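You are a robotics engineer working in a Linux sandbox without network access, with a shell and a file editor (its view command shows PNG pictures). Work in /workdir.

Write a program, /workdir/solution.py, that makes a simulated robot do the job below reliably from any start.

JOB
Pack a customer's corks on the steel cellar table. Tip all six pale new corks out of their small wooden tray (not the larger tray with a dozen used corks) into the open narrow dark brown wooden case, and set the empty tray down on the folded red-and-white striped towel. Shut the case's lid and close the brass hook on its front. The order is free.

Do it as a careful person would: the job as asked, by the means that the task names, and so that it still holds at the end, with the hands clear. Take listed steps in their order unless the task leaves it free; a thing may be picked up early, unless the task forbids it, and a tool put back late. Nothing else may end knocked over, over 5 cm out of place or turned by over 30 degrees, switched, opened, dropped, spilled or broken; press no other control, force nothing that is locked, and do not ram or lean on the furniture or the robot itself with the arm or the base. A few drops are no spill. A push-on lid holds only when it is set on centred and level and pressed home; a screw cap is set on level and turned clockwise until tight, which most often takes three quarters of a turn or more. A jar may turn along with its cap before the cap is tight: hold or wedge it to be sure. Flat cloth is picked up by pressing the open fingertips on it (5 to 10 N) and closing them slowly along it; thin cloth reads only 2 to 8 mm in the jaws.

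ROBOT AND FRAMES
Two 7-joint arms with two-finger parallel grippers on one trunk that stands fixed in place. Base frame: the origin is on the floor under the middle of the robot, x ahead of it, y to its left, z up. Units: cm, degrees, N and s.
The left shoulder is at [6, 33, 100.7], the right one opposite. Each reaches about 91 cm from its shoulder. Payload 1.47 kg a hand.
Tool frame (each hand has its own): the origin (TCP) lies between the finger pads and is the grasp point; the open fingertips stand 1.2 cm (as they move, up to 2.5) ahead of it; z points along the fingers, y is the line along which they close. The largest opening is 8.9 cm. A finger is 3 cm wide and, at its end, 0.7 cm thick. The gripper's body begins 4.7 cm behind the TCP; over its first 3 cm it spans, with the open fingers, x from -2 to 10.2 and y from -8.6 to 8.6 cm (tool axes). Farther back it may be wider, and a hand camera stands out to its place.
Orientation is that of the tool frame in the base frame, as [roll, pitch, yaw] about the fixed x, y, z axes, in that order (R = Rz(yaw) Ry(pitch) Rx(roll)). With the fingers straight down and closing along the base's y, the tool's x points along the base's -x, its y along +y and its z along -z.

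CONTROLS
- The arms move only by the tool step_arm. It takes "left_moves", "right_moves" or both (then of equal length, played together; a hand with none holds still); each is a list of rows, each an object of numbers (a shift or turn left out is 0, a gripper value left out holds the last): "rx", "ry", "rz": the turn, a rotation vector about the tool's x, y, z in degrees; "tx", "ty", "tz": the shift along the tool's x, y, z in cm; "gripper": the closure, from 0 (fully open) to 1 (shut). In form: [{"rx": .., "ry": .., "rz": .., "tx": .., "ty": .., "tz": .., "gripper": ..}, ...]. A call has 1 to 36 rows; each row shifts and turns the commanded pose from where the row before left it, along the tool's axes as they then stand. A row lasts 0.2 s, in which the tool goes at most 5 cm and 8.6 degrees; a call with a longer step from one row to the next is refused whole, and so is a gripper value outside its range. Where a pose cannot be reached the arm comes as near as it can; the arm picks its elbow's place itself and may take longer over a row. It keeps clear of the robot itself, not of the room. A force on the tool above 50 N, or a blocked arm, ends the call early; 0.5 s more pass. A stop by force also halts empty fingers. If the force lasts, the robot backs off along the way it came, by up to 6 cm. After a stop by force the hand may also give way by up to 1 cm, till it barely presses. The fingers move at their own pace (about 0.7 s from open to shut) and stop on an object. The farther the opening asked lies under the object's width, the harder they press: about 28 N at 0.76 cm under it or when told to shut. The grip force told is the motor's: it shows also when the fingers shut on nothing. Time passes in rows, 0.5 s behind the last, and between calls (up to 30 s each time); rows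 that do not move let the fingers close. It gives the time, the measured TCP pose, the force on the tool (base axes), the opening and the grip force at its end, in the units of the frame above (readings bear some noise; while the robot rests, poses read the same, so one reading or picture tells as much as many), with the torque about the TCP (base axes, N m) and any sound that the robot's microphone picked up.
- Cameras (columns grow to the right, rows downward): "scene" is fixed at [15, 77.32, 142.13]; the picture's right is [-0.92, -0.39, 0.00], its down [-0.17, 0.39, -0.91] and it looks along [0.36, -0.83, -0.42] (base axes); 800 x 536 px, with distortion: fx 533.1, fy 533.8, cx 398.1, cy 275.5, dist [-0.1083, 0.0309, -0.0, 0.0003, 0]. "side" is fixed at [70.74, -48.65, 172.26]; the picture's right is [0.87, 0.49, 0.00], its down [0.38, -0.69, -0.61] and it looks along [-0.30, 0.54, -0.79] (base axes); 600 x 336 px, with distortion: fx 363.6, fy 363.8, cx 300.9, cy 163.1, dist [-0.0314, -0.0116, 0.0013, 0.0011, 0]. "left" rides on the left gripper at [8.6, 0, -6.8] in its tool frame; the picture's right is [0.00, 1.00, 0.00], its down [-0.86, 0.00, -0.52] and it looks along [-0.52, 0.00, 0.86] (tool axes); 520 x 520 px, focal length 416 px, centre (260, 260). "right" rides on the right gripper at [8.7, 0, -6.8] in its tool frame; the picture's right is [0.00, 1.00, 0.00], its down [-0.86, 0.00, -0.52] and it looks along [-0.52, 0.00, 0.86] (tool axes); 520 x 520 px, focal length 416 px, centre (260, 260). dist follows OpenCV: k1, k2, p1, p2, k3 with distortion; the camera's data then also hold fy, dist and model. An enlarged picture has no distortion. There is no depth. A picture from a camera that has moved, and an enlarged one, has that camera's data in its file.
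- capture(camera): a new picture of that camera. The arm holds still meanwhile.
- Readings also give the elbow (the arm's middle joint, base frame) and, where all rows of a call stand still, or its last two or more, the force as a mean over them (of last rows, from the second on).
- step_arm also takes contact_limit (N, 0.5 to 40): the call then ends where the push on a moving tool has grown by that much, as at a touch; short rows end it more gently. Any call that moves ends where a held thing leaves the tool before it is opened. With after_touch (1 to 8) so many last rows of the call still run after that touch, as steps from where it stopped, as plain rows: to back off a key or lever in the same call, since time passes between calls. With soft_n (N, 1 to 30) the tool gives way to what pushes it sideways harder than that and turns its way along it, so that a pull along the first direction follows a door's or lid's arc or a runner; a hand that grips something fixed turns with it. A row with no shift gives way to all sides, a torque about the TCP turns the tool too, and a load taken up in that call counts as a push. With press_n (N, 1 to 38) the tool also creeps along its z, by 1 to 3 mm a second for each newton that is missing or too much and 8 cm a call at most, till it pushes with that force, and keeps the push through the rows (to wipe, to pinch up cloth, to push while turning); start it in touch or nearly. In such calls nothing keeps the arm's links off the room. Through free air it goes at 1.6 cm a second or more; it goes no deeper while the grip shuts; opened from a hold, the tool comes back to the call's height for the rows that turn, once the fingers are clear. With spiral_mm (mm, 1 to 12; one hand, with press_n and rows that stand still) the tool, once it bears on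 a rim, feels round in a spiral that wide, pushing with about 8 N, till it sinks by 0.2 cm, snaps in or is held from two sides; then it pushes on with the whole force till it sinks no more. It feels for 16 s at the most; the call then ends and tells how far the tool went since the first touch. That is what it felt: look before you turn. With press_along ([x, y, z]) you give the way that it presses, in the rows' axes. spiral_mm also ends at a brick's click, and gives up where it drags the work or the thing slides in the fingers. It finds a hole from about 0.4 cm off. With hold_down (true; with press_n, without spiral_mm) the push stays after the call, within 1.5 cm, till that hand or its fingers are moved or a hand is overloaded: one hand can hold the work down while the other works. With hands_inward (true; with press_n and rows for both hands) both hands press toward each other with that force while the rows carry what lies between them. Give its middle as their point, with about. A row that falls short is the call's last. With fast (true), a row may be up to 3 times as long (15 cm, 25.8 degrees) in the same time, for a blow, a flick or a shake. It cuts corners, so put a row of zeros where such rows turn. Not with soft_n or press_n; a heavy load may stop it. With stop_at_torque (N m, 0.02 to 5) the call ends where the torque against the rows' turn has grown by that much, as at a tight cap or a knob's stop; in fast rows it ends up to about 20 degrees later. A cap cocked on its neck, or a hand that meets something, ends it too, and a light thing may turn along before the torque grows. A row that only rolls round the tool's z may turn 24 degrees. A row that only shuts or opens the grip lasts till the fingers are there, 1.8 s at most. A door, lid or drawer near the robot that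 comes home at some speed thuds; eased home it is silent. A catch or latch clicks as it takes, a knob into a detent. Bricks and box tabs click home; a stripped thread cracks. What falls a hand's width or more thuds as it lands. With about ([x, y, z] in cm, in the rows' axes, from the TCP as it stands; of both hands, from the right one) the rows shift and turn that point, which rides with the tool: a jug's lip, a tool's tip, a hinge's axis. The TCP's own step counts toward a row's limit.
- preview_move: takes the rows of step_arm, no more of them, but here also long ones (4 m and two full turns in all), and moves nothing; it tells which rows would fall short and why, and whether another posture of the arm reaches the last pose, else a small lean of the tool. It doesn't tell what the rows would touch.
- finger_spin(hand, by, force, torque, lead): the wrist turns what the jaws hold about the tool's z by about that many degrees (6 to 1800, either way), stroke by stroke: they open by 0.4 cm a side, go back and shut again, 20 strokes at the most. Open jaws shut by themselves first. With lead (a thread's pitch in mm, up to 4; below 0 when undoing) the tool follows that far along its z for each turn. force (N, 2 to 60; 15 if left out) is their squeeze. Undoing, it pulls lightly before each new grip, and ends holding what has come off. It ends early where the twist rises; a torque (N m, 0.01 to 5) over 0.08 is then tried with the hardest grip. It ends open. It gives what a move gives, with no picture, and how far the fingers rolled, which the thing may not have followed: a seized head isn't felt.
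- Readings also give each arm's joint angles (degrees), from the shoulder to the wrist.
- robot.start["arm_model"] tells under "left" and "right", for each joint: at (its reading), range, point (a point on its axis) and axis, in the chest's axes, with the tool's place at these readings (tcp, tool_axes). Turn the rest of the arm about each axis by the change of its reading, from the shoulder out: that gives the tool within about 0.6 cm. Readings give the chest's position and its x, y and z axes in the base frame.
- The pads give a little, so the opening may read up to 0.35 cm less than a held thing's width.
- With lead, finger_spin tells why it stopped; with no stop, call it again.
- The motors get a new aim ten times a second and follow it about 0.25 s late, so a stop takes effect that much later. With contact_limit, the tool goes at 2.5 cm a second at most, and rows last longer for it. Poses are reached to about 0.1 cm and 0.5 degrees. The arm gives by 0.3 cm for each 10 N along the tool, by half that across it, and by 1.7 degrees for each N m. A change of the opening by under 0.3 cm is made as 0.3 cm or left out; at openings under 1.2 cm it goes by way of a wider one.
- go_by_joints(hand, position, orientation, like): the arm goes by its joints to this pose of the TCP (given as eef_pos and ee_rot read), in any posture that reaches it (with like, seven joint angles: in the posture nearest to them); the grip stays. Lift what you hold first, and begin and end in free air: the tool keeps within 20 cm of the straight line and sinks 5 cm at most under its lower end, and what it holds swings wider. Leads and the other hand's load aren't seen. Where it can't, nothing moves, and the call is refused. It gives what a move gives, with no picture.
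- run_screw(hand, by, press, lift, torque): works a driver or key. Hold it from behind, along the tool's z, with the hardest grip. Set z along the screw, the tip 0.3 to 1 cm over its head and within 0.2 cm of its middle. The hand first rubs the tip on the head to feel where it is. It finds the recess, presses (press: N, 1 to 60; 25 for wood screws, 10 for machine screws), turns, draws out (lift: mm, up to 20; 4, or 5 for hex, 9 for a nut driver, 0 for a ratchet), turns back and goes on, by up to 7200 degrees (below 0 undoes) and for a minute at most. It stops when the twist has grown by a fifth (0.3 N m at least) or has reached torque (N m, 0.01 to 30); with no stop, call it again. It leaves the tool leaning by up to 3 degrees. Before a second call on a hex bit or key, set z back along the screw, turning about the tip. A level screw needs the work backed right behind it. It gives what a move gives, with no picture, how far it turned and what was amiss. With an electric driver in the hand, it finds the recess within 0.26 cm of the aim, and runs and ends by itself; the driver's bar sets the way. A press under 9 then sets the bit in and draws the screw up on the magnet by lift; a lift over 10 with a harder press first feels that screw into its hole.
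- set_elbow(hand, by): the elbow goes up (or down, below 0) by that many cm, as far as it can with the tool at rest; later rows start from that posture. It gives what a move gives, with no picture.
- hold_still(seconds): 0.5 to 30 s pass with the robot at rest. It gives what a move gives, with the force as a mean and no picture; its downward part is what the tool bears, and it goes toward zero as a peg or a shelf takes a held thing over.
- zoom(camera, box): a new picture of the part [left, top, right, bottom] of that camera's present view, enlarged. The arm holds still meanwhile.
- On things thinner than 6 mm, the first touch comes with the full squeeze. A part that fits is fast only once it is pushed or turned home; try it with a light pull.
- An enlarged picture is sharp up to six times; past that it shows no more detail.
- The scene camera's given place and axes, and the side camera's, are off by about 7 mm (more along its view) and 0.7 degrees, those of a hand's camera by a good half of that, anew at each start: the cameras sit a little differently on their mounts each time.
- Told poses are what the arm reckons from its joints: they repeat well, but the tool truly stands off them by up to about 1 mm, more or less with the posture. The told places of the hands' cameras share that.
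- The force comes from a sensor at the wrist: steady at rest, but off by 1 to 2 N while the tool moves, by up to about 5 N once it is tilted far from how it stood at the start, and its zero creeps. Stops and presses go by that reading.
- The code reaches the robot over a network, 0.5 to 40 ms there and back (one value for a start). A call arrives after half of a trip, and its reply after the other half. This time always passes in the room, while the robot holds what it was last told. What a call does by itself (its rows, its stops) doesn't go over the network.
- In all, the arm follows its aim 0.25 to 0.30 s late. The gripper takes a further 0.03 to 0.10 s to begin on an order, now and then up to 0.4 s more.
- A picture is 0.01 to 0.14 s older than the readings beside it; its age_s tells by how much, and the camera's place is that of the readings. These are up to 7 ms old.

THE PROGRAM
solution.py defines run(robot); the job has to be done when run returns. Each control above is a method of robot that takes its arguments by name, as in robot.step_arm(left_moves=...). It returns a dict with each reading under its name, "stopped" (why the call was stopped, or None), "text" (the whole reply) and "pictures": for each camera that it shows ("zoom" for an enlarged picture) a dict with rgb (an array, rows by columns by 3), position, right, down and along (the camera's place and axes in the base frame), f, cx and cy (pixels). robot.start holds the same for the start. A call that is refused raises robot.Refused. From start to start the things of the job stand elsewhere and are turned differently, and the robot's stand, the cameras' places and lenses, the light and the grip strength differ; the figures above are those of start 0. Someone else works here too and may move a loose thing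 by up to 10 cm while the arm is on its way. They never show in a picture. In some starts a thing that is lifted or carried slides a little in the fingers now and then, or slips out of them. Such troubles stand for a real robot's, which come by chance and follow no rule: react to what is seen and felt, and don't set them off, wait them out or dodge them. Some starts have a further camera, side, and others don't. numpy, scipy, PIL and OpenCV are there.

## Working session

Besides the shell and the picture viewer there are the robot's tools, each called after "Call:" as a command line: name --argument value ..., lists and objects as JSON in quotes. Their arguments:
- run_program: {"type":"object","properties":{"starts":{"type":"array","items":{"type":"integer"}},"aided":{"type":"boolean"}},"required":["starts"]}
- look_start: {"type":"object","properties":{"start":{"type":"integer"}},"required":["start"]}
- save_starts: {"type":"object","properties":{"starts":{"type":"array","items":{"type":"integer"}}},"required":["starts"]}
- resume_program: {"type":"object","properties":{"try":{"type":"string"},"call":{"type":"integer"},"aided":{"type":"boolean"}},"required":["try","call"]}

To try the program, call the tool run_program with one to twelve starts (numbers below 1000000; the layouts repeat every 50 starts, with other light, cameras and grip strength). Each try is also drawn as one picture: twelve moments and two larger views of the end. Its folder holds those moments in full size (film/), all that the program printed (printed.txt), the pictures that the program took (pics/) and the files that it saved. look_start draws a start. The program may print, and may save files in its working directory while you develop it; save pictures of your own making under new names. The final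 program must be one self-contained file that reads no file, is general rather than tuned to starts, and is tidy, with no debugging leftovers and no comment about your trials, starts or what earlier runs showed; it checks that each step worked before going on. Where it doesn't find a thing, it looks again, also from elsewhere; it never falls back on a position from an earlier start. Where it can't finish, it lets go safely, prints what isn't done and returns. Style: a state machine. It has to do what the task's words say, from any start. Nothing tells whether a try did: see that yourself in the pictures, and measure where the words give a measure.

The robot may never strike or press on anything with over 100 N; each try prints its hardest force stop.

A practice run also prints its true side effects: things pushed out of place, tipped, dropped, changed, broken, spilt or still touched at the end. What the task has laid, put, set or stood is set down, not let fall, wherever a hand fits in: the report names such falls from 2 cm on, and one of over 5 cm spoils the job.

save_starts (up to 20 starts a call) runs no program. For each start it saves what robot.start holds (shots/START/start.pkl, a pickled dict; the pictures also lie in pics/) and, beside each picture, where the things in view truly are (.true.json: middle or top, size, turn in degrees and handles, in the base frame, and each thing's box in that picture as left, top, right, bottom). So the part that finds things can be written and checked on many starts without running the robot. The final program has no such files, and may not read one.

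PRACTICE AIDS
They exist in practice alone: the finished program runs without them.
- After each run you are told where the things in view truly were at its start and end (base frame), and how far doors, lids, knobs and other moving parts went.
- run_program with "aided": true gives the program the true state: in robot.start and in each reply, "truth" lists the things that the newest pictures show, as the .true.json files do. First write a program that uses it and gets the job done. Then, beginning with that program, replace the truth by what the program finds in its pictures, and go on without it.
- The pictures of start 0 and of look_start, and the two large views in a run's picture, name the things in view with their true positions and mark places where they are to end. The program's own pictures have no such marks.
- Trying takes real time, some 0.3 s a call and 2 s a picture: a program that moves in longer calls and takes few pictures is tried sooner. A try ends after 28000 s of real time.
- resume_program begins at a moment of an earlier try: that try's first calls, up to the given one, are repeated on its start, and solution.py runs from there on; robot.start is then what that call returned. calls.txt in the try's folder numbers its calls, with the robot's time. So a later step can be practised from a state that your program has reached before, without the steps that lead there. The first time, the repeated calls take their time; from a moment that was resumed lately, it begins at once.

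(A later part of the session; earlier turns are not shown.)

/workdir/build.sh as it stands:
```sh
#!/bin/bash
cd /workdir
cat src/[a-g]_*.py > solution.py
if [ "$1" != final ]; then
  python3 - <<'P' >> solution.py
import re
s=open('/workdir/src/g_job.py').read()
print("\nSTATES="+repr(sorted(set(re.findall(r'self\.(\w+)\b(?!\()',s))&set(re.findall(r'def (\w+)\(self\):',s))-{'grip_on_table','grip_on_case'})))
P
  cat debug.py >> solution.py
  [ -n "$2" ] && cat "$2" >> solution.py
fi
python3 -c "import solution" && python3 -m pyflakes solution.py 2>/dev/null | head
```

```bash
cd /workdir; sed -n 930,1430p solution.py
```

```text
# ---------------------------------------------------------------- the job

PATIENCE = 7                            # visits to one state before the job is given up
POURED, PLACED = "tip the corks into the case", "set the tray down on the towel"
SHUT, HOOKED = "shut the lid", "close the hook"
TAKING_PLACES = 2.05, 3.2, 0.9          # along the tray's near wall
LOOKOUTS = (42, 24, 120), (54, 30, 124), (32, 24, 124), (46, 34, 132)
ASIDE = 42, 36, 126                     # where a hand waits while the other works in the middle


class Job:
    """A state machine: each state is a method that does one step, checks it and names the next state."""

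    def __init__(self, robot):
        readings = dict(robot.start)
        self.left, self.right = Arm(robot, readings, "left"), Arm(robot, readings, "right")
        self.arms = self.right, self.left
        self.case = self.tray = self.towel = None
        self.tray_seen = 0              # the share of the tray's outline that its last picture showed
        self.lid, self.lids = LID_OPEN, [LID_OPEN]
        self.misses = 0                 # grasps in a row that got nothing
        self.spots, self.lost = [], []  # where corks may lie on the table, and those that cannot be got
        self.upset = False              # whether anything has gone wrong
        self.to_do = {POURED, PLACED, SHUT, HOOKED}
        self.troubles = Setback, robot.Refused, np.linalg.LinAlgError

    def work(self):
        state, visits = self.calibrate, Counter()
        while state and visits[state] < PATIENCE:
            visits[state] += 1
            try:
                state = state()
            except self.troubles as trouble:
                print(f"{state.__name__}: {trouble}")
                state = self.recover
        try:
            self.clear_hands()
        except self.troubles as trouble:
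            print(f"The hands could not be cleared: {trouble}")
        for goal in (POURED, PLACED, SHUT, HOOKED):
            print(("Not done: " if goal in self.to_do else "Done: ") + goal)

    # ------------------------------------------------------------ looking

    def look(self, arm):
        picture = arm.picture()
        other = self.left if arm is self.right else self.right
        blinds = [block.at(arm.pose) for block in fingers(arm.width)] + other.blocks()
        return View(picture, camera_pose(picture) @ arm.mount, arm.white, blinds)

    def look_out(self, lookout):
        for arm in sorted(self.arms, key=lambda arm: arm.sign * arm.pose[1, 3]):
            arm.look_out(*lookout)
        return [self.look(arm) for arm in self.arms]

    def past_tray(self, view):
        """The same view for things that the tray may hide."""
        held = [arm.load for arm in self.arms if arm.held == WALL]
        return view.behind([LOADED_TRAY.at(pose) for pose in held or [self.tray] if pose is not None])

    def see_case(self, *views):
        """Find the case, first where it was; once the lid has been touched, it may be open or shut."""
        sights = list(itertools.product(map(self.past_tray, views), self.lids))
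        options = [(fit_case(view, self.case, lid), lid) for view, lid in sights if self.case is not None]
        if not any(match.quality > 0.6 and match.seen > 0.35 for match, _ in options):
            found = [(find_case(view, lid), lid) for view, lid in sights]
            options += [(match, lid) for match, lid in found if match.seen > 0.35]
        options = [(match, lid) for match, lid in options if sure(match)]
        if options:
            match, self.lid = max(options, key=lambda option: option[0].quality + 0.1 * option[0].seen)
            self.case = match.pose
        return bool(options)

    def see_tray(self, *views, heights=SUPPORTS):
        matches = [find_level_tray(view, height) for view in views for height in heights]
        if self.tray is not None:
            matches += [as_small_tray(view, fit_tray(view, self.tray)) for view in views]
        if best_of(matches).quality < 0.62 and self.upset and self.case is not None:
            matches += [find_leaning_tray(view, self.case) for view in views]
        match = best_of(matches)
        if sure(match):
            self.tray, self.tray_seen = match.pose, match.seen
        return sure(match)

    def see_towel(self, *views):
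        match = best_of(find_towel(self.past_tray(view)) for view in views)
        if sure(match) and (self.towel is None or match.seen > 0.8 or apart(match.pose, self.towel) > 2.5):
            self.towel = shift(*match.pose[:3, 3])
        return sure(match)

    def still_there(self, view, name, shape):
        """Refine the pose of the case or tray from close by; tells whether it is where it was."""
        pose = getattr(self, name)
        match = fit([(view, shape)], pose, 0.25 * ON_TABLE)
        if not sure(match) or apart(match.pose, pose) > 0.9:
            return False
        setattr(self, name, match.pose)
        return True

    def see_load(self, view, arm):
        """Find how the tray lies in the fingers by now; a view of a part of it only tells of a clear slide."""
        spread = IN_FINGERS[[1, 0, 2, 4, 3, 5]] if on_short_wall(arm.grip) else IN_FINGERS
        match = fit([(view, TRAY_SHAPE)], arm.load, spread, search=9)
        slide = norm(place(match.pose, TRAY_POINTS) - place(arm.load, TRAY_POINTS), axis=1).max()
        if sure(match) and (match.seen > 0.55 or slide > 1.2):
            arm.grip = inv(match.pose) @ arm.pose

    def watch_case(self, arm):
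        view = self.look(arm)
        if not self.see_case(view):
            raise Setback("the case is not in sight")
        return view

    # ------------------------------------------------------------ states

    def calibrate(self):
        """Find how each hand camera sits on its mount, from the fingers in its picture."""
        for arm in self.arms:
            for lookout in LOOKOUTS:
                arm.look_out(*lookout, opening=0)
                shut = arm.picture(), arm.pose
                arm.set_opening(FULL_WIDTH)
                wide = arm.picture(), arm.pose
                arm.white = white_of(wide[0]["rgb"])
                match = camera_mount([wide, shut], arm.white)
                if match.quality > 0.6:
                    arm.mount = match.pose
                    break
        return self.survey

    def survey(self):
        """Look over the table, from further places if need be, and choose the next step."""
        missing = {"case": self.see_case}
        if PLACED in self.to_do:
            self.tray = None
            missing = {"tray": self.see_tray, **missing}
        if self.towel is None:
            missing["towel"] = self.see_towel
        for lookout in LOOKOUTS:
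            views = self.look_out(lookout)
            missing = {name: see for name, see in missing.items() if not see(*views)}
            if not missing:
                return self.next_step()
        print("Not found:", ", ".join(missing))
        return None

    def close_in_on_tray(self):
        """A tray seen in part may be misjudged: look again with it in the middle of the picture."""
        x, y = self.tray[:2, 3]
        arm = self.left if y > 0 else self.right
        arm.look_out(x - 12, abs(y) + 7, 120)
        if not self.see_tray(self.look(arm)):
            raise Setback("the tray is not in sight")
        arm.look_out(*LOOKOUTS[0])

    def next_step(self):
        if PLACED not in self.to_do:
            return self.count if self.lid else self.hook
        if self.tray_seen < 0.85:
            self.close_in_on_tray()
        tray = inv(self.case) @ self.tray
        if tray[1, 3] > 12:
            return self.take
        return self.steady if tray[2, 3] > RIM - 1 and abs(tray[0, 0]) > cos(20) else self.pick

    def recover(self):
        self.upset = True
        self.clear_hands()
        return self.calibrate if self.left.white is None else self.survey

    def clear_hands(self):
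        for arm in self.arms:
            if arm.grip is not None:
                self.let_go(arm)
        for arm in self.arms:
            if arm.pose[2, 3] < SAFE_HEIGHT - 1:
                if arm.width < PINCH_WIDTH - 0.3:
                    arm.set_opening(PINCH_WIDTH)
                back = arm.pose @ shift(z=-5)
                arm.move(arm.near(back), arm.raised(back), step=2.5)

    def let_go(self, arm):
        """Lower what the hand holds till it stands on something, then open the fingers."""
        if arm.held == WALL and slope(arm.load) > 20:
            arm.move(shift(z=2) @ levelled(arm.load) @ arm.grip, swing=4)
        arm.feel(shift(z=TABLE - 1 - arm.load[2, 3]) @ arm.pose, force=3, step=0.4)
        if arm.held == WALL:
            self.tray = arm.load
        arm.set_opening(arm.held + 1)

    def close_on(self, arm, thing, grip, width):
        """Slide the fingers round a part of a thing and shut them; back out if they do not get it."""
        target, opening = thing @ grip, arm.width
        arm.feel(target, force=4)
        if norm(difference(arm.pose, target)[:3]) < 0.6:
            arm.set_opening(0)
            if arm.grips(width):
                arm.grip, arm.held, self.misses = inv(thing) @ arm.pose, width, 0
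                return True
            arm.set_opening(opening)
        arm.move(arm.near(arm.pose @ shift(z=-4)), step=2)
        self.misses += 1
        return False

    def pinch_from_above(self, grips):
        """Take the tray with the right hand; grips() lists the ways to do so for where the tray is by then."""
        arm, high = self.right, True
        for _ in range(8):
            skipped = max(0, self.misses - 1)
            grip, planned = self.free_grip(arm, grips(), skipped), self.tray
            above = shift(z=13) @ planned @ grip @ shift(y=3)
            (arm.travel if high else arm.move)(arm.near(above), opening=PINCH_WIDTH)
            high = False
            if not self.see_tray(self.look(arm), heights=[planned[2, 3]]):
                raise Setback("the tray is no longer where it was")
            if apart(self.tray, planned) > 2 or abs(self.tray[:3, 0] @ planned[:3, 0]) < cos(10):
                continue
            grip = self.free_grip(arm, grips(), skipped)
            if self.misses and slope(self.tray) < 10:
                self.brush_corks(arm, grip)
            arm.move(self.tray @ grip @ shift(z=-5), step=3)
            if self.still_there(self.look(arm), "tray", TRAY_SHAPE):
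                arm.move(self.tray @ grip @ shift(z=-3.5))
                if self.close_on(arm, self.tray, grip, WALL):
                    return
        raise Setback("the tray's wall could not be gripped")

    def brush_corks(self, arm, grip):
        """Pass the fingertips inward just over the wall, to push away corks that lie where they are to go."""
        over, inward = self.tray @ shift(z=1.85) @ grip, np.sign(inv(grip)[1, 3])
        outside = over @ shift(y=-2.5 * inward)
        arm.move(shift(z=3.5) @ outside, step=3)
        if not arm.feel(outside, force=3):
            arm.feel(over @ shift(y=0.8 * inward), force=3, step=0.5)
        arm.move(over, step=1)

    def free_grip(self, arm, grips, skipped):
        """Of the grips on the tray for which the arm has room and reach, the first after so many."""
        tray = inv(self.case) @ self.tray
        margin = 1 if tray[2, 3] < 1 else 0.4
        in_reach = (grip for grip in grips if arm.can_reach(self.tray @ grip @ shift(z=-5)))
        free = list(itertools.islice((grip for grip in in_reach if free_way(tray @ grip, margin)), skipped + 1))
        if not free:
            raise Setback("the hand cannot get at the tray")
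        return free[skipped % len(free)]

    def pinches(self, inward, leans):
        """The right hand's grips on the wall from which the tray lies in a direction of the case's frame."""
        wall = wall_facing(inv(self.case) @ self.tray, inward)
        return [pinch(wall, along, lean, 1) for lean in leans for along in gaps_in_wall(wall)]

    def pick(self):
        """Pinch the tray's near wall with the right hand while the left one looks at the case."""
        aside = max(13, (inv(self.case) @ self.tray)[1, 3] + 28)
        self.left.travel(self.case @ shift(-14, aside, 32) @ INWARD, opening=FULL_WIDTH)
        leans = (0, 15, 30) if slope(self.tray) < 15 else (0,)
        self.pinch_from_above(lambda: self.pinches(X, leans) + self.pinches(Y, (0, -20, -40)))
        self.watch_case(self.left)
        return self.carry

    def carry(self):
        """Bring the tray low to the case, then up, and rest it on the rim, where the left hand can get at it."""
        arm, grip = self.right, self.right.grip
        cramped = grip[2, 0] > sin(5)
        arm.rise(1.8 if slope(arm.load) < 15 else TABLE + RIM + 3 - arm.load[2, 3], step=1.5)
        low = low_path(levelled(inv(self.case) @ arm.load), grip, FRONT_LIMIT + 3 * cramped)
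        if cramped:
            arm.move(*(self.case @ pose @ grip for pose in low))
            self.let_go(arm)
            arm.move(arm.pose @ shift(z=-5), step=2)
            return self.pick
        spared = np.clip(heading(self.case) - 5, 0, 15) * on_short_wall(grip)
        spin = 90 * on_short_wall(grip) - spared - heading(low[-1] @ grip @ turn(z=90))
        path = low + path_over_case(low[-1], spin)
        arm.move(*(arm.near(self.case @ pose @ grip) for pose in path), swing=6)
        self.see_load(self.watch_case(self.left), arm)
        arm.move(arm.near(self.case @ path[-1] @ arm.grip), step=2, swing=4)
        arm.feel(shift(z=-3.6) @ arm.pose, force=4, step=0.5)
        self.tray = shift(z=TABLE + RIM - arm.load[2, 3]) @ arm.load
        if on_short_wall(grip) and arm.load[2, 3] < TABLE + RIM + 0.7:
            return self.take
        arm.set_opening(PINCH_WIDTH)
        arm.rise(6, step=2)
        return self.steady

    def steady(self):
        """Hold the tray on the rim by its right wall."""
        self.pinch_from_above(lambda: self.pinches(Y, (0, -12, -24)))
        return self.take

    def take(self):
        """Pinch the tray's near long wall with the left hand, slanting in from the left."""
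        arm = self.left
        for attempt in range(4):
            self.tray = self.tray @ turn(z=180 * (self.tray[:3, 0] @ self.case[:3, 0] < 0))
            grips = [pinch(0, along, lean, -1) for lean, along in grid((62, 35, 10), TAKING_PLACES)]
            grip = self.free_grip(arm, grips, self.misses)
            far = shift(z=6) @ self.tray @ grip @ shift(0, -2.5, -9)
            (arm.move if attempt else arm.travel)(far, opening=PINCH_WIDTH)
            match = fit_tray(self.look(arm), self.tray)
            if not sure(match):
                break
            self.tray = match.pose
            arm.move(self.tray @ grip @ shift(z=-4), step=2)
            if not self.still_there(self.look(arm), "tray", TRAY_SHAPE):
                continue
            arm.move(self.tray @ grip @ shift(z=-3.5))
            if self.close_on(arm, self.tray, grip, WALL):
                if self.right.grip is not None:
                    self.right.set_opening(PINCH_WIDTH)
                    self.right.rise(6, step=2)
                return self.pour if POURED in self.to_do else self.set_down
        raise Setback("the left hand could not take the tray")

    def pour(self):
        """Tip the tray over the case; the right camera first sees how it lies in the fingers."""
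        arm = self.left

        def tip(*tilts):
            arm.move(*(self.case @ pouring(tilt) @ arm.grip for tilt in tilts))

        self.right.travel(self.case @ shift(-8, -14, 28) @ turn(z=35) @ SLANTED, opening=FULL_WIDTH)
        arm.rise(1.2, step=0.6)
        self.see_load(self.look(arm), arm)
        lifted = shift(z=TABLE + RIM + 2.5 - arm.load[2, 3]) @ arm.pose
        arm.move(lifted, self.case @ pouring(15) @ arm.grip, step=1.8, swing=4)
        self.see_load(self.watch_case(self.right), arm)
        tip(*np.arange(15, 61, 2.5))
        tip(*np.arange(62.5, 96, 2.5))
        tip(*np.arange(96.25, 116, 1.25))
        self.to_do.remove(POURED)
        tip(*range(110, 59, -5))
        arm.move(self.case @ shift(-3, 6, RIM + 2.5) @ arm.grip)
        return self.set_down

    def set_down(self):
        """Look at the towel from beside the held tray, lower the tray onto it and see that it stands there."""
        arm = self.left

        def past_case(pose, x, y, z):
            """The tool with the tray near a pose, but far enough to the left to pass the case."""
            spot = (inv(self.case) @ pose)[:2, 3] + (x, y)
            return self.case @ shift(spot[0], max(spot[1], PASSING_Y), z) @ arm.grip

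        height = max(arm.load[2, 3] - TABLE + 1, 7)
        arm.move(shift(z=TABLE + height - arm.load[2, 3]) @ arm.pose, past_case(arm.load, 0, 0, height), step=3.5)
        for x, y in ((11, 0), (20, 3), (11, 10)):
            arm.move(arm.near(past_case(self.towel, x, y, 7)), step=3.5)
            view = self.look(arm)
            self.see_load(view, arm)
            if self.see_towel(view):
                break
        spot = shift(*(inv(self.case) @ self.towel)[:2, 3], 4.2)
        while room(spot, arm.grip) < 1.4:
            spot = shift(y=0.2) @ spot
        arm.move(past_case(self.towel, 0, 0, 5.5), self.case @ spot @ arm.grip, step=2.5)
        self.let_go(arm)
        arm.move(arm.pose @ shift(z=-5), step=1.5)
        arm.rise(14, opening=FULL_WIDTH)
        if not self.tray_on_towel():
            raise Setback("the tray does not stand on the towel")
        self.to_do.remove(PLACED)
        return self.count

    def tray_on_towel(self):
        view = self.look(self.left)
        level = self.see_tray(view, heights=[TOWEL_TOP]) and abs(self.tray[2, 3] - TOWEL_TOP) < 0.1
        return level and apart(self.tray, self.towel) < 4

    def count(self):
        """See that the corks are in the case."""
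        self.right.travel(self.case @ shift(-5, -3, 26) @ turn(z=15) @ SLANTED, opening=FULL_WIDTH)
        view = self.look(self.right)
        self.see_case(view)
        counted = count_corks(view, self.case)
        if counted < CORKS:
            print(f"Only {counted} corks can be told apart in the case; the table is searched for others.")
        return self.search if counted < CORKS or self.upset else self.shut

    def search(self):
        """Look over the table for places where a cork may have gone astray."""
        self.spots = []
        for lookout in LOOKOUTS[:4 if self.upset else 2]:
            for view in self.look_out(lookout):
                matches = find_strays(self.past_tray(view), self.case)
                self.note_spots(match.pose for match in matches if match.quality > 0.25)
        return self.gather if self.spots else self.shut

    def note_spots(self, poses):
        for pose in poses:
            if all(apart(pose, spot) > 2 for spot in self.spots + self.lost):
                self.spots.append(pose)

    def gather(self):
        """See each of those places from close by, and put the corks that are there in the case."""
        failed = []
        for attempt in range(5 * CORKS):
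            if not self.spots:
                break
            spot = self.spots[0]
            arm, other = (self.left, self.right) if (inv(self.case) @ spot)[1, 3] > 4 else self.arms
            other.look_out(*ASIDE)
            corks = self.corks_in_sight(arm, spot)
            near = [cork for cork in corks if apart(cork, spot) < 6 and all(apart(cork, it) > 2 for it in self.lost)]
            self.spots = [it for it in self.spots if apart(it, spot) > 6]
            for cork, tool, width in cork_grips(near, corks, self.case @ shift(-12, 12 * arm.sign)):
                tried = [difference(tool, it) for it in failed if apart(it, tool) < 2]
                if len(tried) < 4 and all(norm(step[3:]) > 25 for step in tried) and self.handy(arm, tool):
                    if self.fetch_cork(arm, cork, tool, width, arm.sign * (7 - 3 * (attempt % 3))):
                        corks = [it for it in corks if it is not cork]
                    else:
                        failed.append(tool)
                    break
            else:
                self.lost += near
            self.note_spots(corks)
        if self.lost or self.spots:
            self.to_do.add(POURED)
        self.left.look_out(*ASIDE)
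        return self.shut

    def corks_in_sight(self, arm, spot):
        """The corks round a place on which two pictures agree; what lies below the table seems to move."""
        sightings = []
        for back, aside in ((11, 8), (5, 4)):
            arm.look_out(spot[0, 3] - back, arm.sign * spot[1, 3] + aside, TABLE + 24)
            sightings.append(find_strays(self.past_tray(self.look(arm)), self.case))
        first = [match.pose for match in sightings[0] if match.quality > 0.25]
        second = [match.pose for match in sightings[1] if sure(match)]
        return [cork for cork in second if any(apart(cork, it) < 1.2 for it in first)]

    def handy(self, arm, tool):
        """Whether a hand can get to a pose with its camera turned from the things at the back and the side."""
        camera_x, camera_y = tool[:2, 0]
        turned_in = camera_x < 0.35 and arm.sign * camera_y < 0.1
        return turned_in and arm.can_reach(tool @ shift(z=-5)) and free_way(inv(self.case) @ tool, 0.5, CORK_APPROACH)

    def fetch_cork(self, arm, cork, tool, width, along):
        """Put a cork in the case, at a place along it; tells whether the fingers got it."""
        above = arm.near(tool @ shift(z=-CORK_APPROACH))
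        arm.travel(above, opening=width + CORK_PLAY)
        got = self.close_on(arm, cork, inv(cork) @ tool, width)
        arm.move(above, step=3)
        if got:
            inside = self.case @ shift(-0.5, along, RIM + 0.5) @ SLANTED
            arm.travel(inside @ shift(z=-12))
            arm.feel(inside, force=3)
            arm.set_opening(width + CORK_PLAY)
            arm.move(inside @ shift(z=-12))
        return got

    def shut(self):
        """Lead the lid down by its tab, which lies loosely between the fingers."""
        arm = self.right
        pose, opening = fork(self.lid, extra=1.5)
        arm.travel(self.case @ pose @ shift(z=-12), opening=opening)
        if not self.still_there(self.past_tray(self.look(arm)), "case", case_shape(self.lid)):
            raise Setback("the case is no longer where it was")
        self.lids = [LID_OPEN, 0]
        arm.move(self.case @ pose, step=1.5)
        for angles in (np.arange(self.lid, 12, -3), np.arange(min(self.lid, 12), -1.1, -0.75)):
            forks = [fork(max(angle, 0)) for angle in angles]
            poses = [self.case @ shift(z=0.2 * min(angle, 0)) @ pose for angle, (pose, _) in zip(angles, forks)]
            rows = arm.rows(poses, 5, 8.5)
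            arm.play([dict(row, gripper=closure(opening)) for row, (_, opening) in zip(rows, forks)])
        arm.move(shift(-1.5, 0, 0.5) @ arm.pose, shift(-3, 0, 8) @ arm.pose, step=1.5)
        return self.hook

    def inspect_front(self):
        """Look at the case's front; tells whether the lid is down and the hook closed."""
        self.right.move(self.case @ shift(-6, -1, 12) @ pushing_hook(8), opening=FULL_WIDTH)
        view = self.past_tray(self.look(self.right))
        angle, match = lid_angle(view, self.case)
        if not sure(match) or apart(match.pose, self.case) > 1.5:
            raise Setback("the case is no longer where it was")
        self.case, self.lid = match.pose, angle if angle > 5 else 0
        return self.lid == 0, hook_closed(view, self.case)

    def hook(self):
        """Push the hook over its pin with the shut fingers."""
        arm = self.right
        shut, hooked = self.inspect_front()
        if not shut:
            return self.shut
        self.to_do.discard(SHUT)
        if hooked:
            self.to_do.discard(HOOKED)
            return None
        arm.move(self.case @ shift(-3, -1, 5) @ pushing_hook(82), step=3, opening=0)
        if not self.still_there(self.past_tray(self.look(arm)), "case", case_shape(0)):
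            raise Setback("the case is no longer where it was")
        arm.move(self.case @ shift(x=-2.5) @ pushing_hook(82), self.case @ pushing_hook(82), step=1.2)
        arm.move(*(self.case @ pushing_hook(angle) for angle in np.linspace(80, -7, 23)))
        arm.move(self.case @ pushing_hook(8), self.case @ shift(-5, -1, 5) @ pushing_hook(8), step=1.5)
        return self.hook


def run(robot):
    Job(robot).work()
```

```bash
cd /workdir; cat t38.py; cat t39.py; ls runs | tail -14; ls runs/032_start81079; cat runs/032_start81079/printed.txt; ls runs/032_start81079/film; sed -n 80,125p runs/032_start81079/calls.txt | cut -c1-150
```

```text
from solution import *
import json,glob,cv2
class R: 
    start={};Refused=Exception
j=Job(R());j.case=shift(65.8,3,88);arm=j.right
corks=[shift(72.6,-11.7,89.2)@turn(z=-12),shift(74.9,-16.9,89.2)@turn(z=-52)]
for c in corks:
    print(c[:2,3])
    for cork,tool,w in cork_grips([c],corks,j.case@shift(-12,-12)):
        cx,cy=tool[:2,0];T=inv(j.case)@tool
        pts=np.vstack([place(T@shift(z=-b),HAND_POINTS) for b in range(0,21,4)])
        x,y,z=place(inv(tool@shift(z=-5)),arm.shoulder)
        print(' w',w,'z',tool[:3,2].round(2),'cam',round(cx,2),round(cy,2),'in',cx<.35 and -cy<.1,'reach',round(np.hypot(np.hypot(x,y)-7.6,z+24.7)),'clear',round(clearance(pts,case_blocks()),1),'low',round(pts[:,2].min(),1))
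def pic(f):
    d=json.load(open(f[:-4]+'.json'));d['rgb']=cv2.imread(f)[:,:,::-1].copy();return d
for n in('115','118','121','123'):
    p=pic(f'runs/032_start81079/pics/{n}_right.png');v=View(p,camera_pose(p),white_of(p['rgb']))
    print(n,[(m.pose[:2,3].round(1).tolist(),round(heading(m.pose)),round(m.quality,2)) for m in find_strays(v,j.case) if m.pose is not None])
from solution import *
import json,cv2
def pic(f):
    d=json.load(open(f[:-4]+'.json'));d['rgb']=cv2.imread(f)[:,:,::-1].copy();return d
V=[]
for n in('115','123'):
    p=pic(f'runs/032_start81079/pics/{n}_right.png');V.append(View(p,camera_pose(p),white_of(p['rgb'])))
def tri(a,b):
    A=np.zeros((3,3));B=np.zeros(3)
    for v,px in zip(V,(a,b)):
        r=v.rays(np.array([px],float)/.6)[0];r/=norm(r);P=np.eye(3)-np.outer(r,r);A+=P;B+=P@v.eye
    return (np.linalg.solve(A,B)-[65.8,3,88]).round(1)
o=936
for n,a,b in(('plate L',(223,174),(1095-o,174)),('handle L',(190,183),(1058-o,180)),('drawer top L',(207,196),(1072-o,195)),('body top L',(222,232),(1085-o,240))): print(n,tri(a,b))
031_start86628
031_start90813
032_start17244
032_start24668
032_start30531
032_start38836
032_start48302
032_start5543
032_start55523
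032_start66001
032_start72257
032_start81079
032_start93193
032_start9914
calls.txt
film
film.png
pics
printed.txt
solution.py
carry: the right hand lost its hold
Only 4 corks can be told apart in the case; the table is searched for others.
Not done: tip the corks into the case
Done: set the tray down on the towel
Done: shut the lid
Done: close the hook
00_0s.png
01_14s.png
02_42s.png
03_59s.png
04_72s.png
05_94s.png
06_111s.png
07_132s.png
08_154s.png
09_173s.png
10_204s.png
11_224s.png
80 149.0 s capture
81 151.8 s step_arm
82 153.6 s step_arm
83 153.6 s capture
84 153.6 s capture
85 157.4 s step_arm
86 159.5 s step_arm
87 159.5 s capture
88 159.5 s capture
89 162.8 s step_arm
90 164.8 s step_arm
91 164.8 s capture
92 164.9 s capture
93 167.5 s step_arm
94 169.8 s step_arm
95 169.9 s capture
96 172.7 s step_arm
97 172.7 s capture
98 174.6 s step_arm
99 175.9 s step_arm
100 175.9 s capture
101 178.7 s step_arm
102 178.7 s capture
103 182.4 s step_arm
104 184.3 s step_arm
105 184.3 s capture
106 186.0 s step_arm
107 186.0 s capture
108 188.0 s step_arm
109 191.3 s step_arm
110 191.3 s capture
111 193.6 s step_arm
112 200.3 s step_arm
113 204.5 s step_arm
114 206.6 s step_arm
115 209.5 s step_arm
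116 209.5 s capture
117 212.1 s step_arm
118 212.1 s capture
119 214.3 s step_arm
120 219.4 s step_arm
121 221.2 s step_arm
122 222.1 s step_arm
123 222.1 s capture
124 224.0 s step_arm
```

```bash
cd /workdir; cat debug.py; cat mkres.py; cat ed.py; cat summ.py | head -60
```

```text
import pickle,time,traceback
LOG=[];TXT=[];CUR={}
def say(*a): TXT.append(' '.join(str(x) for x in a))
def f1(v): return np.round(np.asarray(v,float),1).tolist()
def _truth(name):
    for t in CUR.get('truth') or []:
        if t['name']==name: return t
_look=Job.look
def _picture(self):
    r=self.robot.capture(camera=self.side);CUR['truth']=r.get('truth');pic=dict(r['pictures'][self.side]);pic['jpg']=cv2.imencode('.png',pic.pop('rgb'))[1];j=CUR['job']
    LOG.append(dict(tag=CUR.get('state'),cam=self.side,pic=pic,truth=r.get('truth') or [],t=self.readings['t'],mount=self.mount,white=self.white,case=j.case,tray=j.tray,towel=j.towel,lid=j.lid,grips=(j.left.grip,j.right.grip),read={k:v for k,v in self.readings.items() if k not in('pictures','truth','text','arm_model')}))
    o=f"  #{len(LOG)-1} {self.side[0]}"
    for n in('presentation case','folded tea towel','cork tray'):
        t=_truth(n)
        if not t: continue
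        held=[a for a in(j.left,j.right) if a.held==WALL]
        if n=='cork tray' and held:
            CUR.pop(n,0);L=held[0].load;d=place(inv(L),t['centre'])-[0,0,1.1]
            if np.abs(d).max()>.45 or abs(slope(L)-t['tilt'])>3.5: o+=f" SLID {f1(d)} tilt {t['tilt']} vs {slope(L):.0f}"
            continue
        v=np.r_[t['centre'],t['yaw']/5,t['tilt']/5]
        if n in CUR and np.abs(v-CUR[n]).max()>.35: o+=f" {n[-5:]} MOVED {f1(v[:3]-CUR[n][:3])} yaw {5*(v[3]-CUR[n][3]):.0f} tilt {t['tilt']}"
        CUR[n]=v
    say(o);return r['pictures'][self.side]
Arm.picture=_picture
_sure=sure
def sure(m):
    r=_sure(m)
    o=f" [{m.quality:.2f} {m.seen:.2f}{'' if r else ' NO'}]"
    if not TXT[-1].endswith(o): TXT[-1]+=o
    return r
def _wrap(name,what=None):
    f=getattr(Job,name)
    def g(self,*a,**k):
        r=f(self,*a,**k);w=what or a[1];t=_truth({'case':'presentation case','tray':'cork tray','towel':'folded tea towel'}[w]);P=getattr(self,w)
        TXT[-1]+=f' {w}'+('' if r else ' FAIL')
        if t and P is not None and r: TXT[-1]+=str(f1(np.r_[place(P,[0,0,1.1])[:2]-t['centre'][:2],(heading(P)-t['yaw']+45)%90-45]))
        return r
    setattr(Job,name,g)
_cc=count_corks
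def count_corks(*a):
    n=_cc(*a);TXT[-1]+=f' corks {n}';return n
_fc=Job.fetch_cork
def fetch_cork(self,a,c,t,w,y):
    say('  !! fetch',f1(place(inv(self.case),c[:3,3])),w,f1(t[:3,0]),y);return _fc(self,a,c,t,w,y)
Job.fetch_cork=fetch_cork
_wrap('see_case','case');_wrap('see_tray','tray');_wrap('see_towel','towel');_wrap('still_there')
def _state(name):
    f=getattr(Job,name)
    def g(self):
        CUR['state']=name;say(name,self.left.readings['t'])
        try: return f(self)
        except Exception as e: say('  !!',repr(e),*[(a.side[0],f1(a.pose[:3,3]),f1(a.readings[a.side+'_joint angles'])) for a in self.arms if 'short' in str(e)]);raise
    g.__name__=name;setattr(Job,name,g)
for n in STATES: _state(n)
_play=Arm.play
class _R:
    def __init__(s,r): s.r=r;s.start=r.start;s.Refused=r.Refused
    def go_by_joints(s,**k):
        r=s.r.go_by_joints(**k);say('   joints',k['hand'],r[k['hand']+'_joint angles'],r['stopped']);return r
    def capture(s,**k): return s.r.capture(**k)
    def step_arm(s,**k):
        r=s.r.step_arm(**k);h='left' if 'left_moves' in k else 'right'
        if r.get('heard') or r['stopped'] or np.abs(r[h+'_force']).max()>6: say('   ',h[0],r['t'],f1(r[h+'_force']),r[h+'_width'],r.get('heard') or '',(r['stopped'] or '')[:70])
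        return r
_print=print
def print(*a): _print(*a);say('>',*a)
def run(robot):
    j=CUR['job']=Job(_R(robot))
    try: j.work()
    except Exception: say(traceback.format_exc());raise
    finally:
        say('end',j.left.readings['t'],'cpu',round(time.process_time()))
        open('debug.txt','w').write('\n'.join(TXT)+'\n');pickle.dump(dict(log=LOG),open('log.pkl','wb'))
import pickle,sys,numpy as np
e=pickle.load(open(f'runs/{sys.argv[1]}/log.pkl','rb'))['log']
e=[x for x in e if x['tag']=='set_down'][0]
open('solution.py','a').write(f'''
def run(robot):
    j=Job(robot);arm=j.left;case=np.array({e['case'].tolist()});arm.grip=np.array({e['grips'][0].tolist()});arm.held=WALL
    def show(tag):
        r=robot.capture(camera='right');o=[]
        for t in r['truth']:
            if t['name']=='new cork':
                p=place(inv(case),t['centre']);q=place(inv(arm.load),t['centre'])
                if p[2]>5: o.append(f"case{{p.round(1).tolist()}} tray{{q.round(1).tolist()}}")
                elif abs(p[1])>12: o.append(f"OUT{{p.round(1).tolist()}}")
        print(tag,*o)
    show('start')
    for ts in {sys.argv[2]}:
        arm.move(*(case@pouring(t)@arm.grip for t in ts));show(ts[-1])
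''')
def sub(f,a,b,n=1):
    import glob
    f=glob.glob(f'/workdir/src/{f}_*.py')[0]
    s=open(f).read();assert s.count(a)>=1,(f,a);assert n==0 or s.count(a)==n,(f,a,s.count(a));open(f,'w').write(s.replace(a,b))
import pickle,json,glob,sys,os
for i in range(50):
    if not os.path.exists(f'shots/{i}'): continue
    s=pickle.load(open(f'shots/{i}/start.pkl','rb'))
    T={}
    for f in glob.glob(f'shots/{i}/pics/*.true.json'):
        for t in json.load(open(f))['things']:
            T.setdefault(t['name'],t)
    o=f"{i:2d} {'S' if 'side' in s['pictures'] else '-'} "
    for n,t in T.items():
        if n in('new cork',): continue
        if 'now' in t: o+=f" {n[-4:]}={t['now']}";continue
        o+=f" {n[-5:]} {t['centre']} {t.get('yaw')}"
    print(o)
```

View /workdir/runs/032_start81079/film.png

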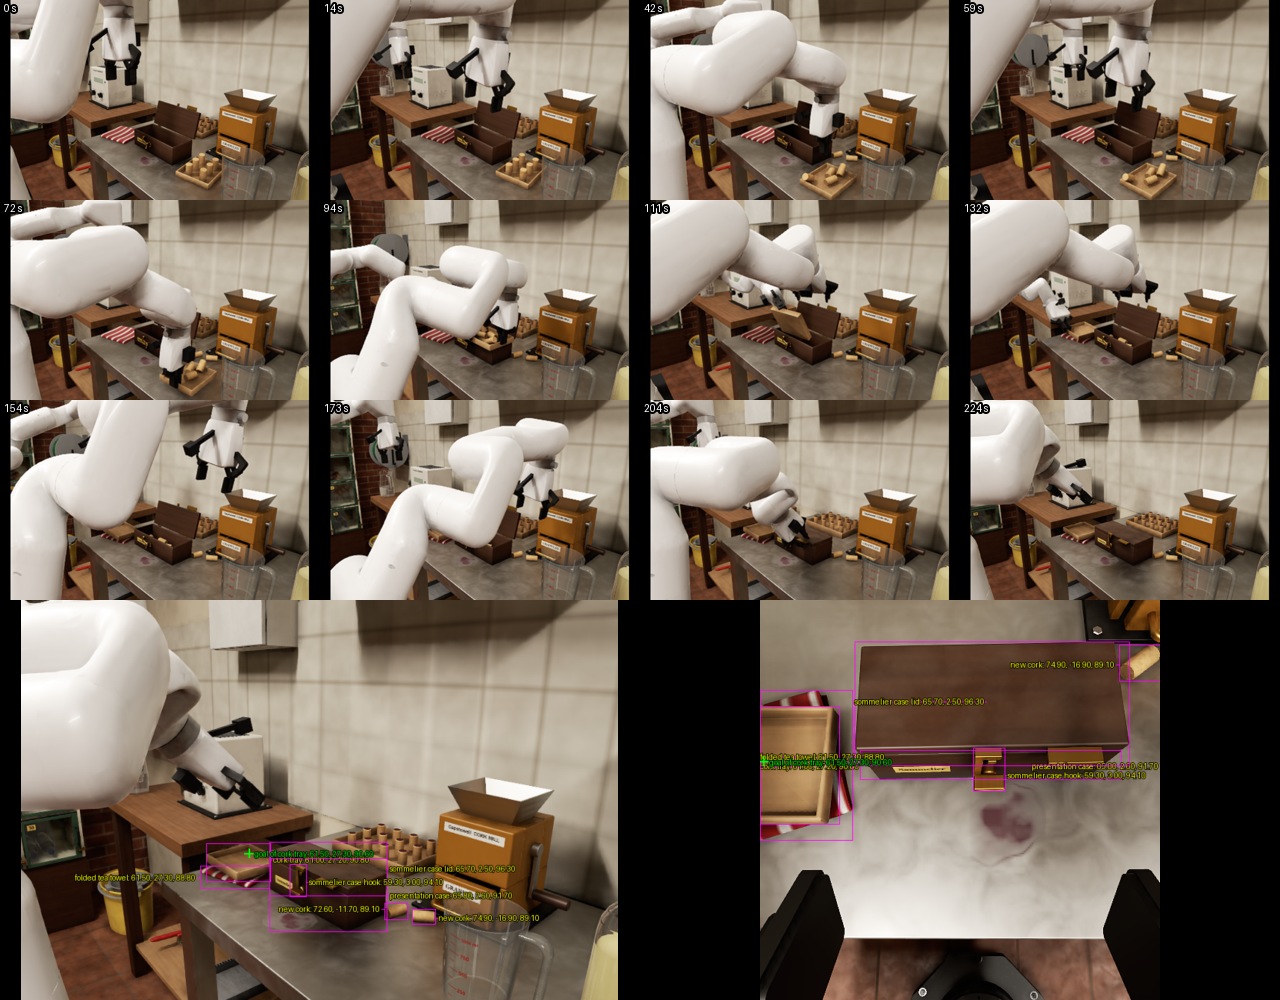

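```bash
cd /workdir; python3 t38.py; python3 summ.py | head -8 | cut -c1-400; ls runs/032_start81079/pics | head -80 | tr '\n' ' '
```

```text
[ 72.6 -11.7]
 w 2.4 z [ 0.63 -0.13 -0.77] cam 0.75 -0.16 in False reach 47 clear 0.0 low 0.5
 w 2.4 z [ 0.49 -0.1  -0.87] cam -0.85 0.18 in True reach 51 clear 0.0 low 0.5
 w 4.4 z [-0.  0. -1.] cam -0.21 -0.98 in False reach 65 clear 0.0 low 0.3
 w 4.4 z [ 0. -0. -1.] cam 0.21 0.98 in True reach 65 clear 0.0 low 0.3
 w 4.4 z [ 0.05  0.25 -0.97] cam -0.2 -0.94 in False reach 61 clear 0.0 low 0.3
 w 4.4 z [ 0.07  0.33 -0.94] cam 0.2 0.92 in True reach 60 clear 0.0 low 0.3
 w 4.4 z [-0.05 -0.25 -0.97] cam 0.2 0.94 in True reach 70 clear 0.0 low 0.3
 w 4.4 z [ 0.1   0.49 -0.87] cam -0.18 -0.85 in False reach 58 clear 0.3 low 0.3
 w 4.4 z [-0.07 -0.33 -0.94] cam -0.2 -0.92 in False reach 71 clear 0.0 low 0.3
 w 4.4 z [-0.1  -0.49 -0.87] cam 0.18 0.85 in True reach 74 clear 0.0 low 0.3
 w 4.4 z [-0.13 -0.63 -0.77] cam -0.16 -0.75 in False reach 77 clear 0.0 low 0.3
 w 2.4 z [ 0.33 -0.07 -0.94] cam 0.92 -0.2 in False reach 56 clear 0.0 low 0.5
 w 4.4 z [ 0.13  0.63 -0.77] cam 0.16 0.75 in True reach 56 clear 0.0 low 0.3
 w 2.4 z [ 0.25 -0.05 -0.97] cam -0.94 0.2 in True reach 58 clear 0.0 low 0.5
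 w 2.4 z [-0. -0. -1.] cam 0.98 -0.21 in False reach 65 clear 0.0 low 0.5
 w 2.4 z [ 0.  0. -1.] cam -0.98 0.21 in True reach 65 clear 0.0 low 0.5
 w 2.4 z [-0.25  0.05 -0.97] cam 0.94 -0.2 in False reach 73 clear 0.0 low 0.5
 w 2.4 z [-0.33  0.07 -0.94] cam -0.92 0.2 in True reach 75 clear 0.0 low 0.5
 w 2.4 z [-0.49  0.1  -0.87] cam 0.85 -0.18 in False reach 80 clear 0.0 low 0.5
 w 2.4 z [-0.63  0.13 -0.77] cam -0.75 0.16 in True reach 84 clear 0.6 low 0.5
[ 74.9 -16.9]
 w 2.4 z [ 0.4  -0.51 -0.77] cam 0.47 -0.6 in False reach 59 clear 0.0 low 0.5
 w 2.4 z [ 0.31 -0.39 -0.87] cam -0.53 0.68 in True reach 60 clear 0.0 low 0.5
 w 2.4 z [ 0.21 -0.27 -0.94] cam 0.58 -0.74 in False reach 62 clear 0.0 low 0.5
 w 4.4 z [ 0.51  0.4  -0.77] cam 0.6 0.47 in False reach 47 clear 4.1 low 0.3
 w 2.4 z [ 0.16 -0.2  -0.97] cam -0.59 0.76 in True reach 63 clear 0.0 low 0.5
 w 2.4 z [ 0.  0. -1.] cam -0.62 0.79 in True reach 66 clear 1.0 low 0.5
 w 2.4 z [-0. -0. -1.] cam 0.62 -0.79 in False reach 66 clear 1.2 low 0.5
 w 4.4 z [ 0.39  0.31 -0.87] cam -0.68 -0.53 in False reach 51 clear 3.2 low 0.3
 w 2.4 z [-0.16  0.2  -0.97] cam 0.59 -0.76 in False reach 70 clear 3.6 low 0.5
 w 2.4 z [-0.21  0.27 -0.94] cam -0.58 0.74 in True reach 71 clear 1.7 low 0.5
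 w 2.4 z [-0.31  0.39 -0.87] cam 0.53 -0.68 in False reach 74 clear 6.5 low 0.5
 w 2.4 z [-0.4   0.51 -0.77] cam -0.47 0.6 in True reach 76 clear 4.1 low 0.5
 w 4.4 z [ 0.27  0.21 -0.94] cam 0.74 0.58 in False reach 56 clear 2.2 low 0.3
 w 4.4 z [ 0.2   0.16 -0.97] cam -0.76 -0.59 in False reach 59 clear 1.8 low 0.3
 w 4.4 z [ 0. -0. -1.] cam 0.79 0.62 in False reach 66 clear 0.6 low 0.3
 w 4.4 z [-0.  0. -1.] cam -0.79 -0.62 in False reach 66 clear 0.6 low 0.3
 w 4.4 z [-0.2  -0.16 -0.97] cam 0.76 0.59 in False reach 74 clear 0.0 low 0.3
 w 4.4 z [-0.27 -0.21 -0.94] cam -0.74 -0.58 in False reach 76 clear 0.0 low 0.3
 w 4.4 z [-0.39 -0.31 -0.87] cam 0.68 0.53 in False reach 81 clear 0.0 low 0.3
 w 4.4 z [-0.51 -0.4  -0.77] cam -0.6 -0.47 in False reach 86 clear 0.3 low 0.3
115 [([74.7, -16.3], 126, np.float64(0.64)), ([72.3, -10.4], 164, np.float64(0.72)), ([78.9, -18.5], 89, np.float64(0.08)), ([79.0, -23.7], 91, np.float64(0.1))]
118 [([74.7, -16.5], 128, np.float64(0.51)), ([72.3, -10.5], 167, np.float64(0.77))]
121 [([74.7, -16.4], 129, np.float64(0.64)), ([72.5, -10.6], 166, np.float64(0.74))]
123 [([74.6, -16.6], 129, np.float64(0.73)), ([72.4, -10.7], 166, np.float64(0.84))]
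 0 S   tray [49.1, -19.2, 89.1] 6.0  case [54.7, 3.0, 91.7] -90.0 towel [61.2, 27.4, 88.8] -89.0  lid=105.0 hook=70.0
 1 S   tray [65.3, -29.3, 89.1] -6.0  case [52.9, -2.0, 91.7] -90.0 towel [52.9, 20.0, 88.8] 90.0  lid=105.0 hook=70.0 g jug [49.4, -42.9, 95.2] -90.0
 2 S   tray [65.3, -27.1, 89.1] 102.0  case [53.4, -2.0, 91.7] -90.0 towel [53.4, 20.0, 88.8] 90.0  lid=105.0 hook=70.0 g jug [49.9, -43.0, 95.2] -90.0
 3 S   tray [64.8, -32.0, 89.1] 7.0  case [59.0, -8.5, 91.7] -90.0 towel [55.2, 16.5, 88.8] -108.0  lid=105.0 hook=70.0
 4 S   tray [59.2, -30.5, 89.1] 90.0  case [63.4, -7.0, 91.7] -90.0 towel [63.4, 15.0, 88.8] 90.0  lid=105.0 hook=70.0
 5 S   tray [56.0, -24.2, 89.1] 169.0  case [58.8, -2.0, 91.7] -90.0 towel [64.0, 22.2, 88.8] -178.0  lid=105.0 hook=70.0
 6 S   tray [51.4, -25.0, 89.1] 86.0  case [52.1, -2.0, 91.7] -90.0 towel [61.1, 22.2, 88.8] -79.0  lid=105.0 hook=70.0 g jug [48.6, -43.0, 95.2] -90.0
 7 S   tray [63.6, -19.8, 89.1] 174.0  case [71.3, 3.0, 91.7] -90.0 towel [71.3, 25.0, 88.8] 90.0  lid=105.0 hook=70.0
000_left.json 000_left.png 000_right.json 000_right.png 000_scene.json 000_scene.png 000_side.json 000_side.png 003_right.json 003_right.png 005_right.json 005_right.png 009_left.json 009_left.png 011_left.json 011_left.png 015_right.json 015_right.png 016_left.json 016_left.png 020_right.json 020_right.png 023_right.json 023_right.png 027_left.json 027_left.png 036_right.json 036_right.png 037_left.json 037_left.png 041_right.json 041_right.png 044_right.json 044_right.png 048_left.json 048_left.png 054_left.json 054_left.png 059_left.json 059_left.png 061_left.json 061_left.png 071_left.json 071_left.png 073_right.json 073_right.png 084_left.json 084_left.png 091_left.json 091_left.png 093_right.json 093_right.png 097_right.json 097_right.png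 098_left.json 098_left.png 102_right.json 102_right.png 103_left.json 103_left.png 106_right.json 106_right.png 107_left.json 107_left.png 111_right.json 111_right.png 112_left.json 112_left.png 115_right.json 115_right.png 118_right.json 118_right.png 121_right.json 121_right.png 123_right.json 123_right.png 127_left.json 127_left.png 129_left.json 129_left.png 
```

```bash
cd /workdir; cat kin.py | head -70; cat mkdrop.sh; cat drop.py; grep -h "fetch" runs/*/debug.txt | cut -c1-90 | awk '{print $3,$4,$5,$6}' | sort -u | head -60; python3 summ.py | sed -e 's/.*case \[\([^]]*\)\].*/\1/' | awk -F, '{printf "(%s,%s) ",$1,$2}'
```

```text
import numpy as np,pickle
from base import *
class Arm:
    def __init__(s,start,h):
        m=start['arm_model'][h]; s.h=h
        A=np.array(start['chest axes']).T; c=np.array(start['chest position'])
        s.q0=np.array(m['at']); s.lo,s.hi=np.array(m['range']).T
        s.pt=np.array(m['point'])@A.T+c; s.ax=np.array(m['axis'])@A.T
        s.ax/=np.linalg.norm(s.ax,axis=1)[:,None]
        s.tcp=A@m['tcp']+c; s.R=Rot.from_matrix(A@np.array(m['tool_axes']).T).as_matrix()
    def fk(s,q):
        Rs=Rot.from_rotvec(s.ax*np.radians(q-s.q0)[:,None]).as_matrix()
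        R=np.eye(3);t=np.zeros(3);P=[];A=[]
        for i in range(7):
            P.append(R@s.pt[i]+t);A.append(R@s.ax[i])
            t=t+R@(s.pt[i]-Rs[i]@s.pt[i]);R=R@Rs[i]
        return R@s.tcp+t,R@s.R,np.array(P),np.array(A)
    def ik(s,p,R,q,it=60):
        q=np.array(q,float)
        for _ in range(it):
            c,Q,P,A=s.fk(q)
            e=np.r_[p-c,20*Rot.from_matrix(R@Q.T).as_rotvec()]
            if np.linalg.norm(e)<0.02:break
            J=np.vstack([np.cross(A,c-P).T,20*A.T])
            dq=np.degrees(J.T@np.linalg.solve(J@J.T+1.0*np.eye(6),e))
            q=np.clip(q+dq*min(1,20/np.abs(dq).max()),s.lo+2,s.hi-2)
        return q,np.linalg.norm(e)
S0=pickle.load(open('shots/0/start.pkl','rb'))
L=Arm(S0,'left');Rr=Arm(S0,'right')
if __name__=='__main__':
    np.set_printoptions(precision=1,suppress=True,linewidth=150)
    for a in (L,Rr):
        p,R,P,A=a.fk(np.zeros(7)); print(p,R,P,A,sep='\n')
    print(Rr.fk(np.array([-52.7, -46.6, 50.9, 120.5, 38.9, 68.1, -11.3]))[:3])
    exec(open('explore.py').read())
    p,R=look([0,-1,-0.001],[45,-12,123],36)
    rng=np.random.default_rng(0)
    for k in range(25):
        q,e=L.ik(p,R,rng.uniform(L.lo,L.hi)*0.6)
        if e<0.1: print(q,L.fk(q)[2][3])
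#!/bin/bash
# usage: mkdrop.sh "start:state:cond[:end]" ...
cd /workdir
python3 - "$@" <<'Q'
import sys,glob,json
plan=[]
for a in sys.argv[1:]:
    k,*rest=a.split(':')
    for f in glob.glob(f'shots/{int(k)%50}/pics/*.true.json'):
        j=json.load(open(f));j=j if isinstance(j,list) else j.get('things',j)
        c=[t['centre'] for t in j if t['name']=='presentation case']
        if c: plan.append([*c[0][:2],*rest]);break
open('extra.py','w').write(open('drop.py').read().replace('__PLAN__',repr(plan)))
Q
./build.sh dev extra.py

# dev only: let the tray fall at a chosen moment, keyed on the case's true place
import json
PLAN=json.load(open('/workdir/plan.json')) if False else __PLAN__
_step=_R.step_arm
def _drop(s,**k):
    j=CUR['job'];h='left' if 'left_moves' in k else 'right';arm=getattr(j,h)
    if 'key' not in CUR and _truth('presentation case'):
        c=_truth('presentation case')['centre'];CUR['key']=min(PLAN,key=lambda p:abs(p[0]-c[0])+abs(p[1]-c[1]))
    p=CUR.get('key')
    if p and not CUR.get('dropped') and arm.grip is not None and CUR['state']==p[2] and 'contact_limit' not in k:
        P=arm.pose;rows=k[h+'_moves']
        for i,r in enumerate(rows):
            P=P@twist([r.get(n,0) for n in ROW]);T=inv(j.case)@P@inv(arm.grip);x,y,z=T[:3,3];tilt=slope(T)
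            if eval(p[3]):
                CUR['dropped']=1;_step(s,**{h+'_moves':rows[:i+1]});say('   DROP',h,f1([x,y,z,tilt]))
                _step(s,**{h+'_moves':[{'gripper':closure(3.2)}]+[{}]*4})
                r=_step(s,**{h+'_moves':[{'gripper':1.0}]})
                if p[4:] and p[4]=='end': CUR['stop']=1
                return r
    return _step(s,**k)
_R.step_arm=_drop
_next=Job.next_step
def next_step(self):
    if CUR.get('stop'):
        T=inv(self.case)
        for t in CUR['truth']:
            if t['name'] in('cork tray','new cork'): say('   TRUE',t['name'],f1(place(T,t['centre'])),'tilt',t['tilt'],'yaw',t['yaw'])
        say('   EST',f1(difference(self.case,self.tray)));return None
    return _next(self)
Job.next_step=next_step
[-0.1, -24.8, 1.2] 
[-0.1, -29.3, 1.2] 2.4
[-0.1, -29.3, 1.2] 4.4
[-0.1, -29.4, 1.2] 2.4
[-0.2, -27.1, 1.2] 2.4
[-0.3, -22.2, 1.2] 
[-0.4, -23.5, 1.2] 
[-1.2, -24.1, 1.2] 
[-1.4, -24.6, 1.2] 
[-1.6, -24.6, 1.2] 
[-1.7, -24.6, 1.2] 
[-10.4, -8.2, 1.2] 
[-11.0, -9.8, 1.2] 
[-11.6, -26.4, 1.2] 
[-12.4, -24.7, 1.2] 
[-13.2, -27.1, 1.2] 2.4
[-13.8, -22.8, 2.2] 
[-14.4, -22.4, 1.2] 
[-14.9, -5.8, 1.2] 
[-2.9, -31.3, 1.2] 2.4
[-20.3, 13.2, 1.2] 2.4
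[-20.3, 13.3, 1.2] 4.4
[-22.0, 12.6, 1.2] 2.4
[-23.0, 12.3, 1.2] 4.4
[-23.8, 12.0, 1.2] 2.4
[-24.2, 11.9, 1.2] 4.4
[-24.7, 12.0, 1.2] 2.4
[-24.8, 12.1, 1.2] 4.4
[-3.0, -31.3, 1.2] 2.4
[-3.0, -31.4, 1.2] 2.4
[-3.0, -31.5, 1.2] 4.4
[-3.0, -32.0, 1.2] 4.4
[-3.1, -22.5, 1.2] 
[-3.1, -31.3, 1.2] 2.4
[-3.1, -32.0, 1.2] 2.4
[-3.1, -32.0, 1.2] 4.4
[-3.1, -32.1, 1.2] 2.4
[-3.1, -32.1, 1.2] 4.4
[-3.2, -22.5, 1.2] 
[-3.2, -32.0, 1.2] 4.4
[-4.3, -26.6, 1.2] 
[-4.3, -26.7, 1.2] 
[-4.4, -26.6, 1.2] 
[-4.4, -26.7, 1.2] 
[-4.4, -28.2, 1.2] 
[-5.8, -28.6, 1.2] 
[-5.9, -28.6, 1.2] 
[-6.2, -26.2, 1.2] 
[-6.2, -27.2, 1.2] 2.4
[-6.4, -5.1, 1.2] 
[-7.2, -25.5, 1.2] 
[-7.4, -31.7, 1.2] 4.4
[-7.4, -31.8, 1.2] 4.4
[-7.5, -31.7, 1.2] 4.4
[-7.5, -31.8, 1.2] 4.4
[-7.7, -9.5, 1.2] 
[-7.7, -9.6, 1.2] 
[-7.8, -9.5, 1.2] 
[-7.8, -9.6, 1.2] 
[-7.9, -9.1, 1.2] 
(54.7, 3.0) (52.9, -2.0) (53.4, -2.0) (59.0, -8.5) (63.4, -7.0) (58.8, -2.0) (52.1, -2.0) (71.3, 3.0) (45.4, -7.0) (63.9, -7.0) (62.2, -2.0) (50.8, -2.0) (63.5, 3.0) (70.3, -2.0) (62.6, 3.0) (53.4, -2.0) (64.0, -0.2) (45.3, 3.0) (46.5, -2.0) (45.8, -2.0) (55.1, 3.0) (57.9, -7.0) (56.6, -2.0) (49.8, 3.0) (51.1, -7.0) (53.2, -2.0) (66.6, -2.0) (54.0, -7.0) (50.8, -12.2) (65.8, 3.0) 
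```

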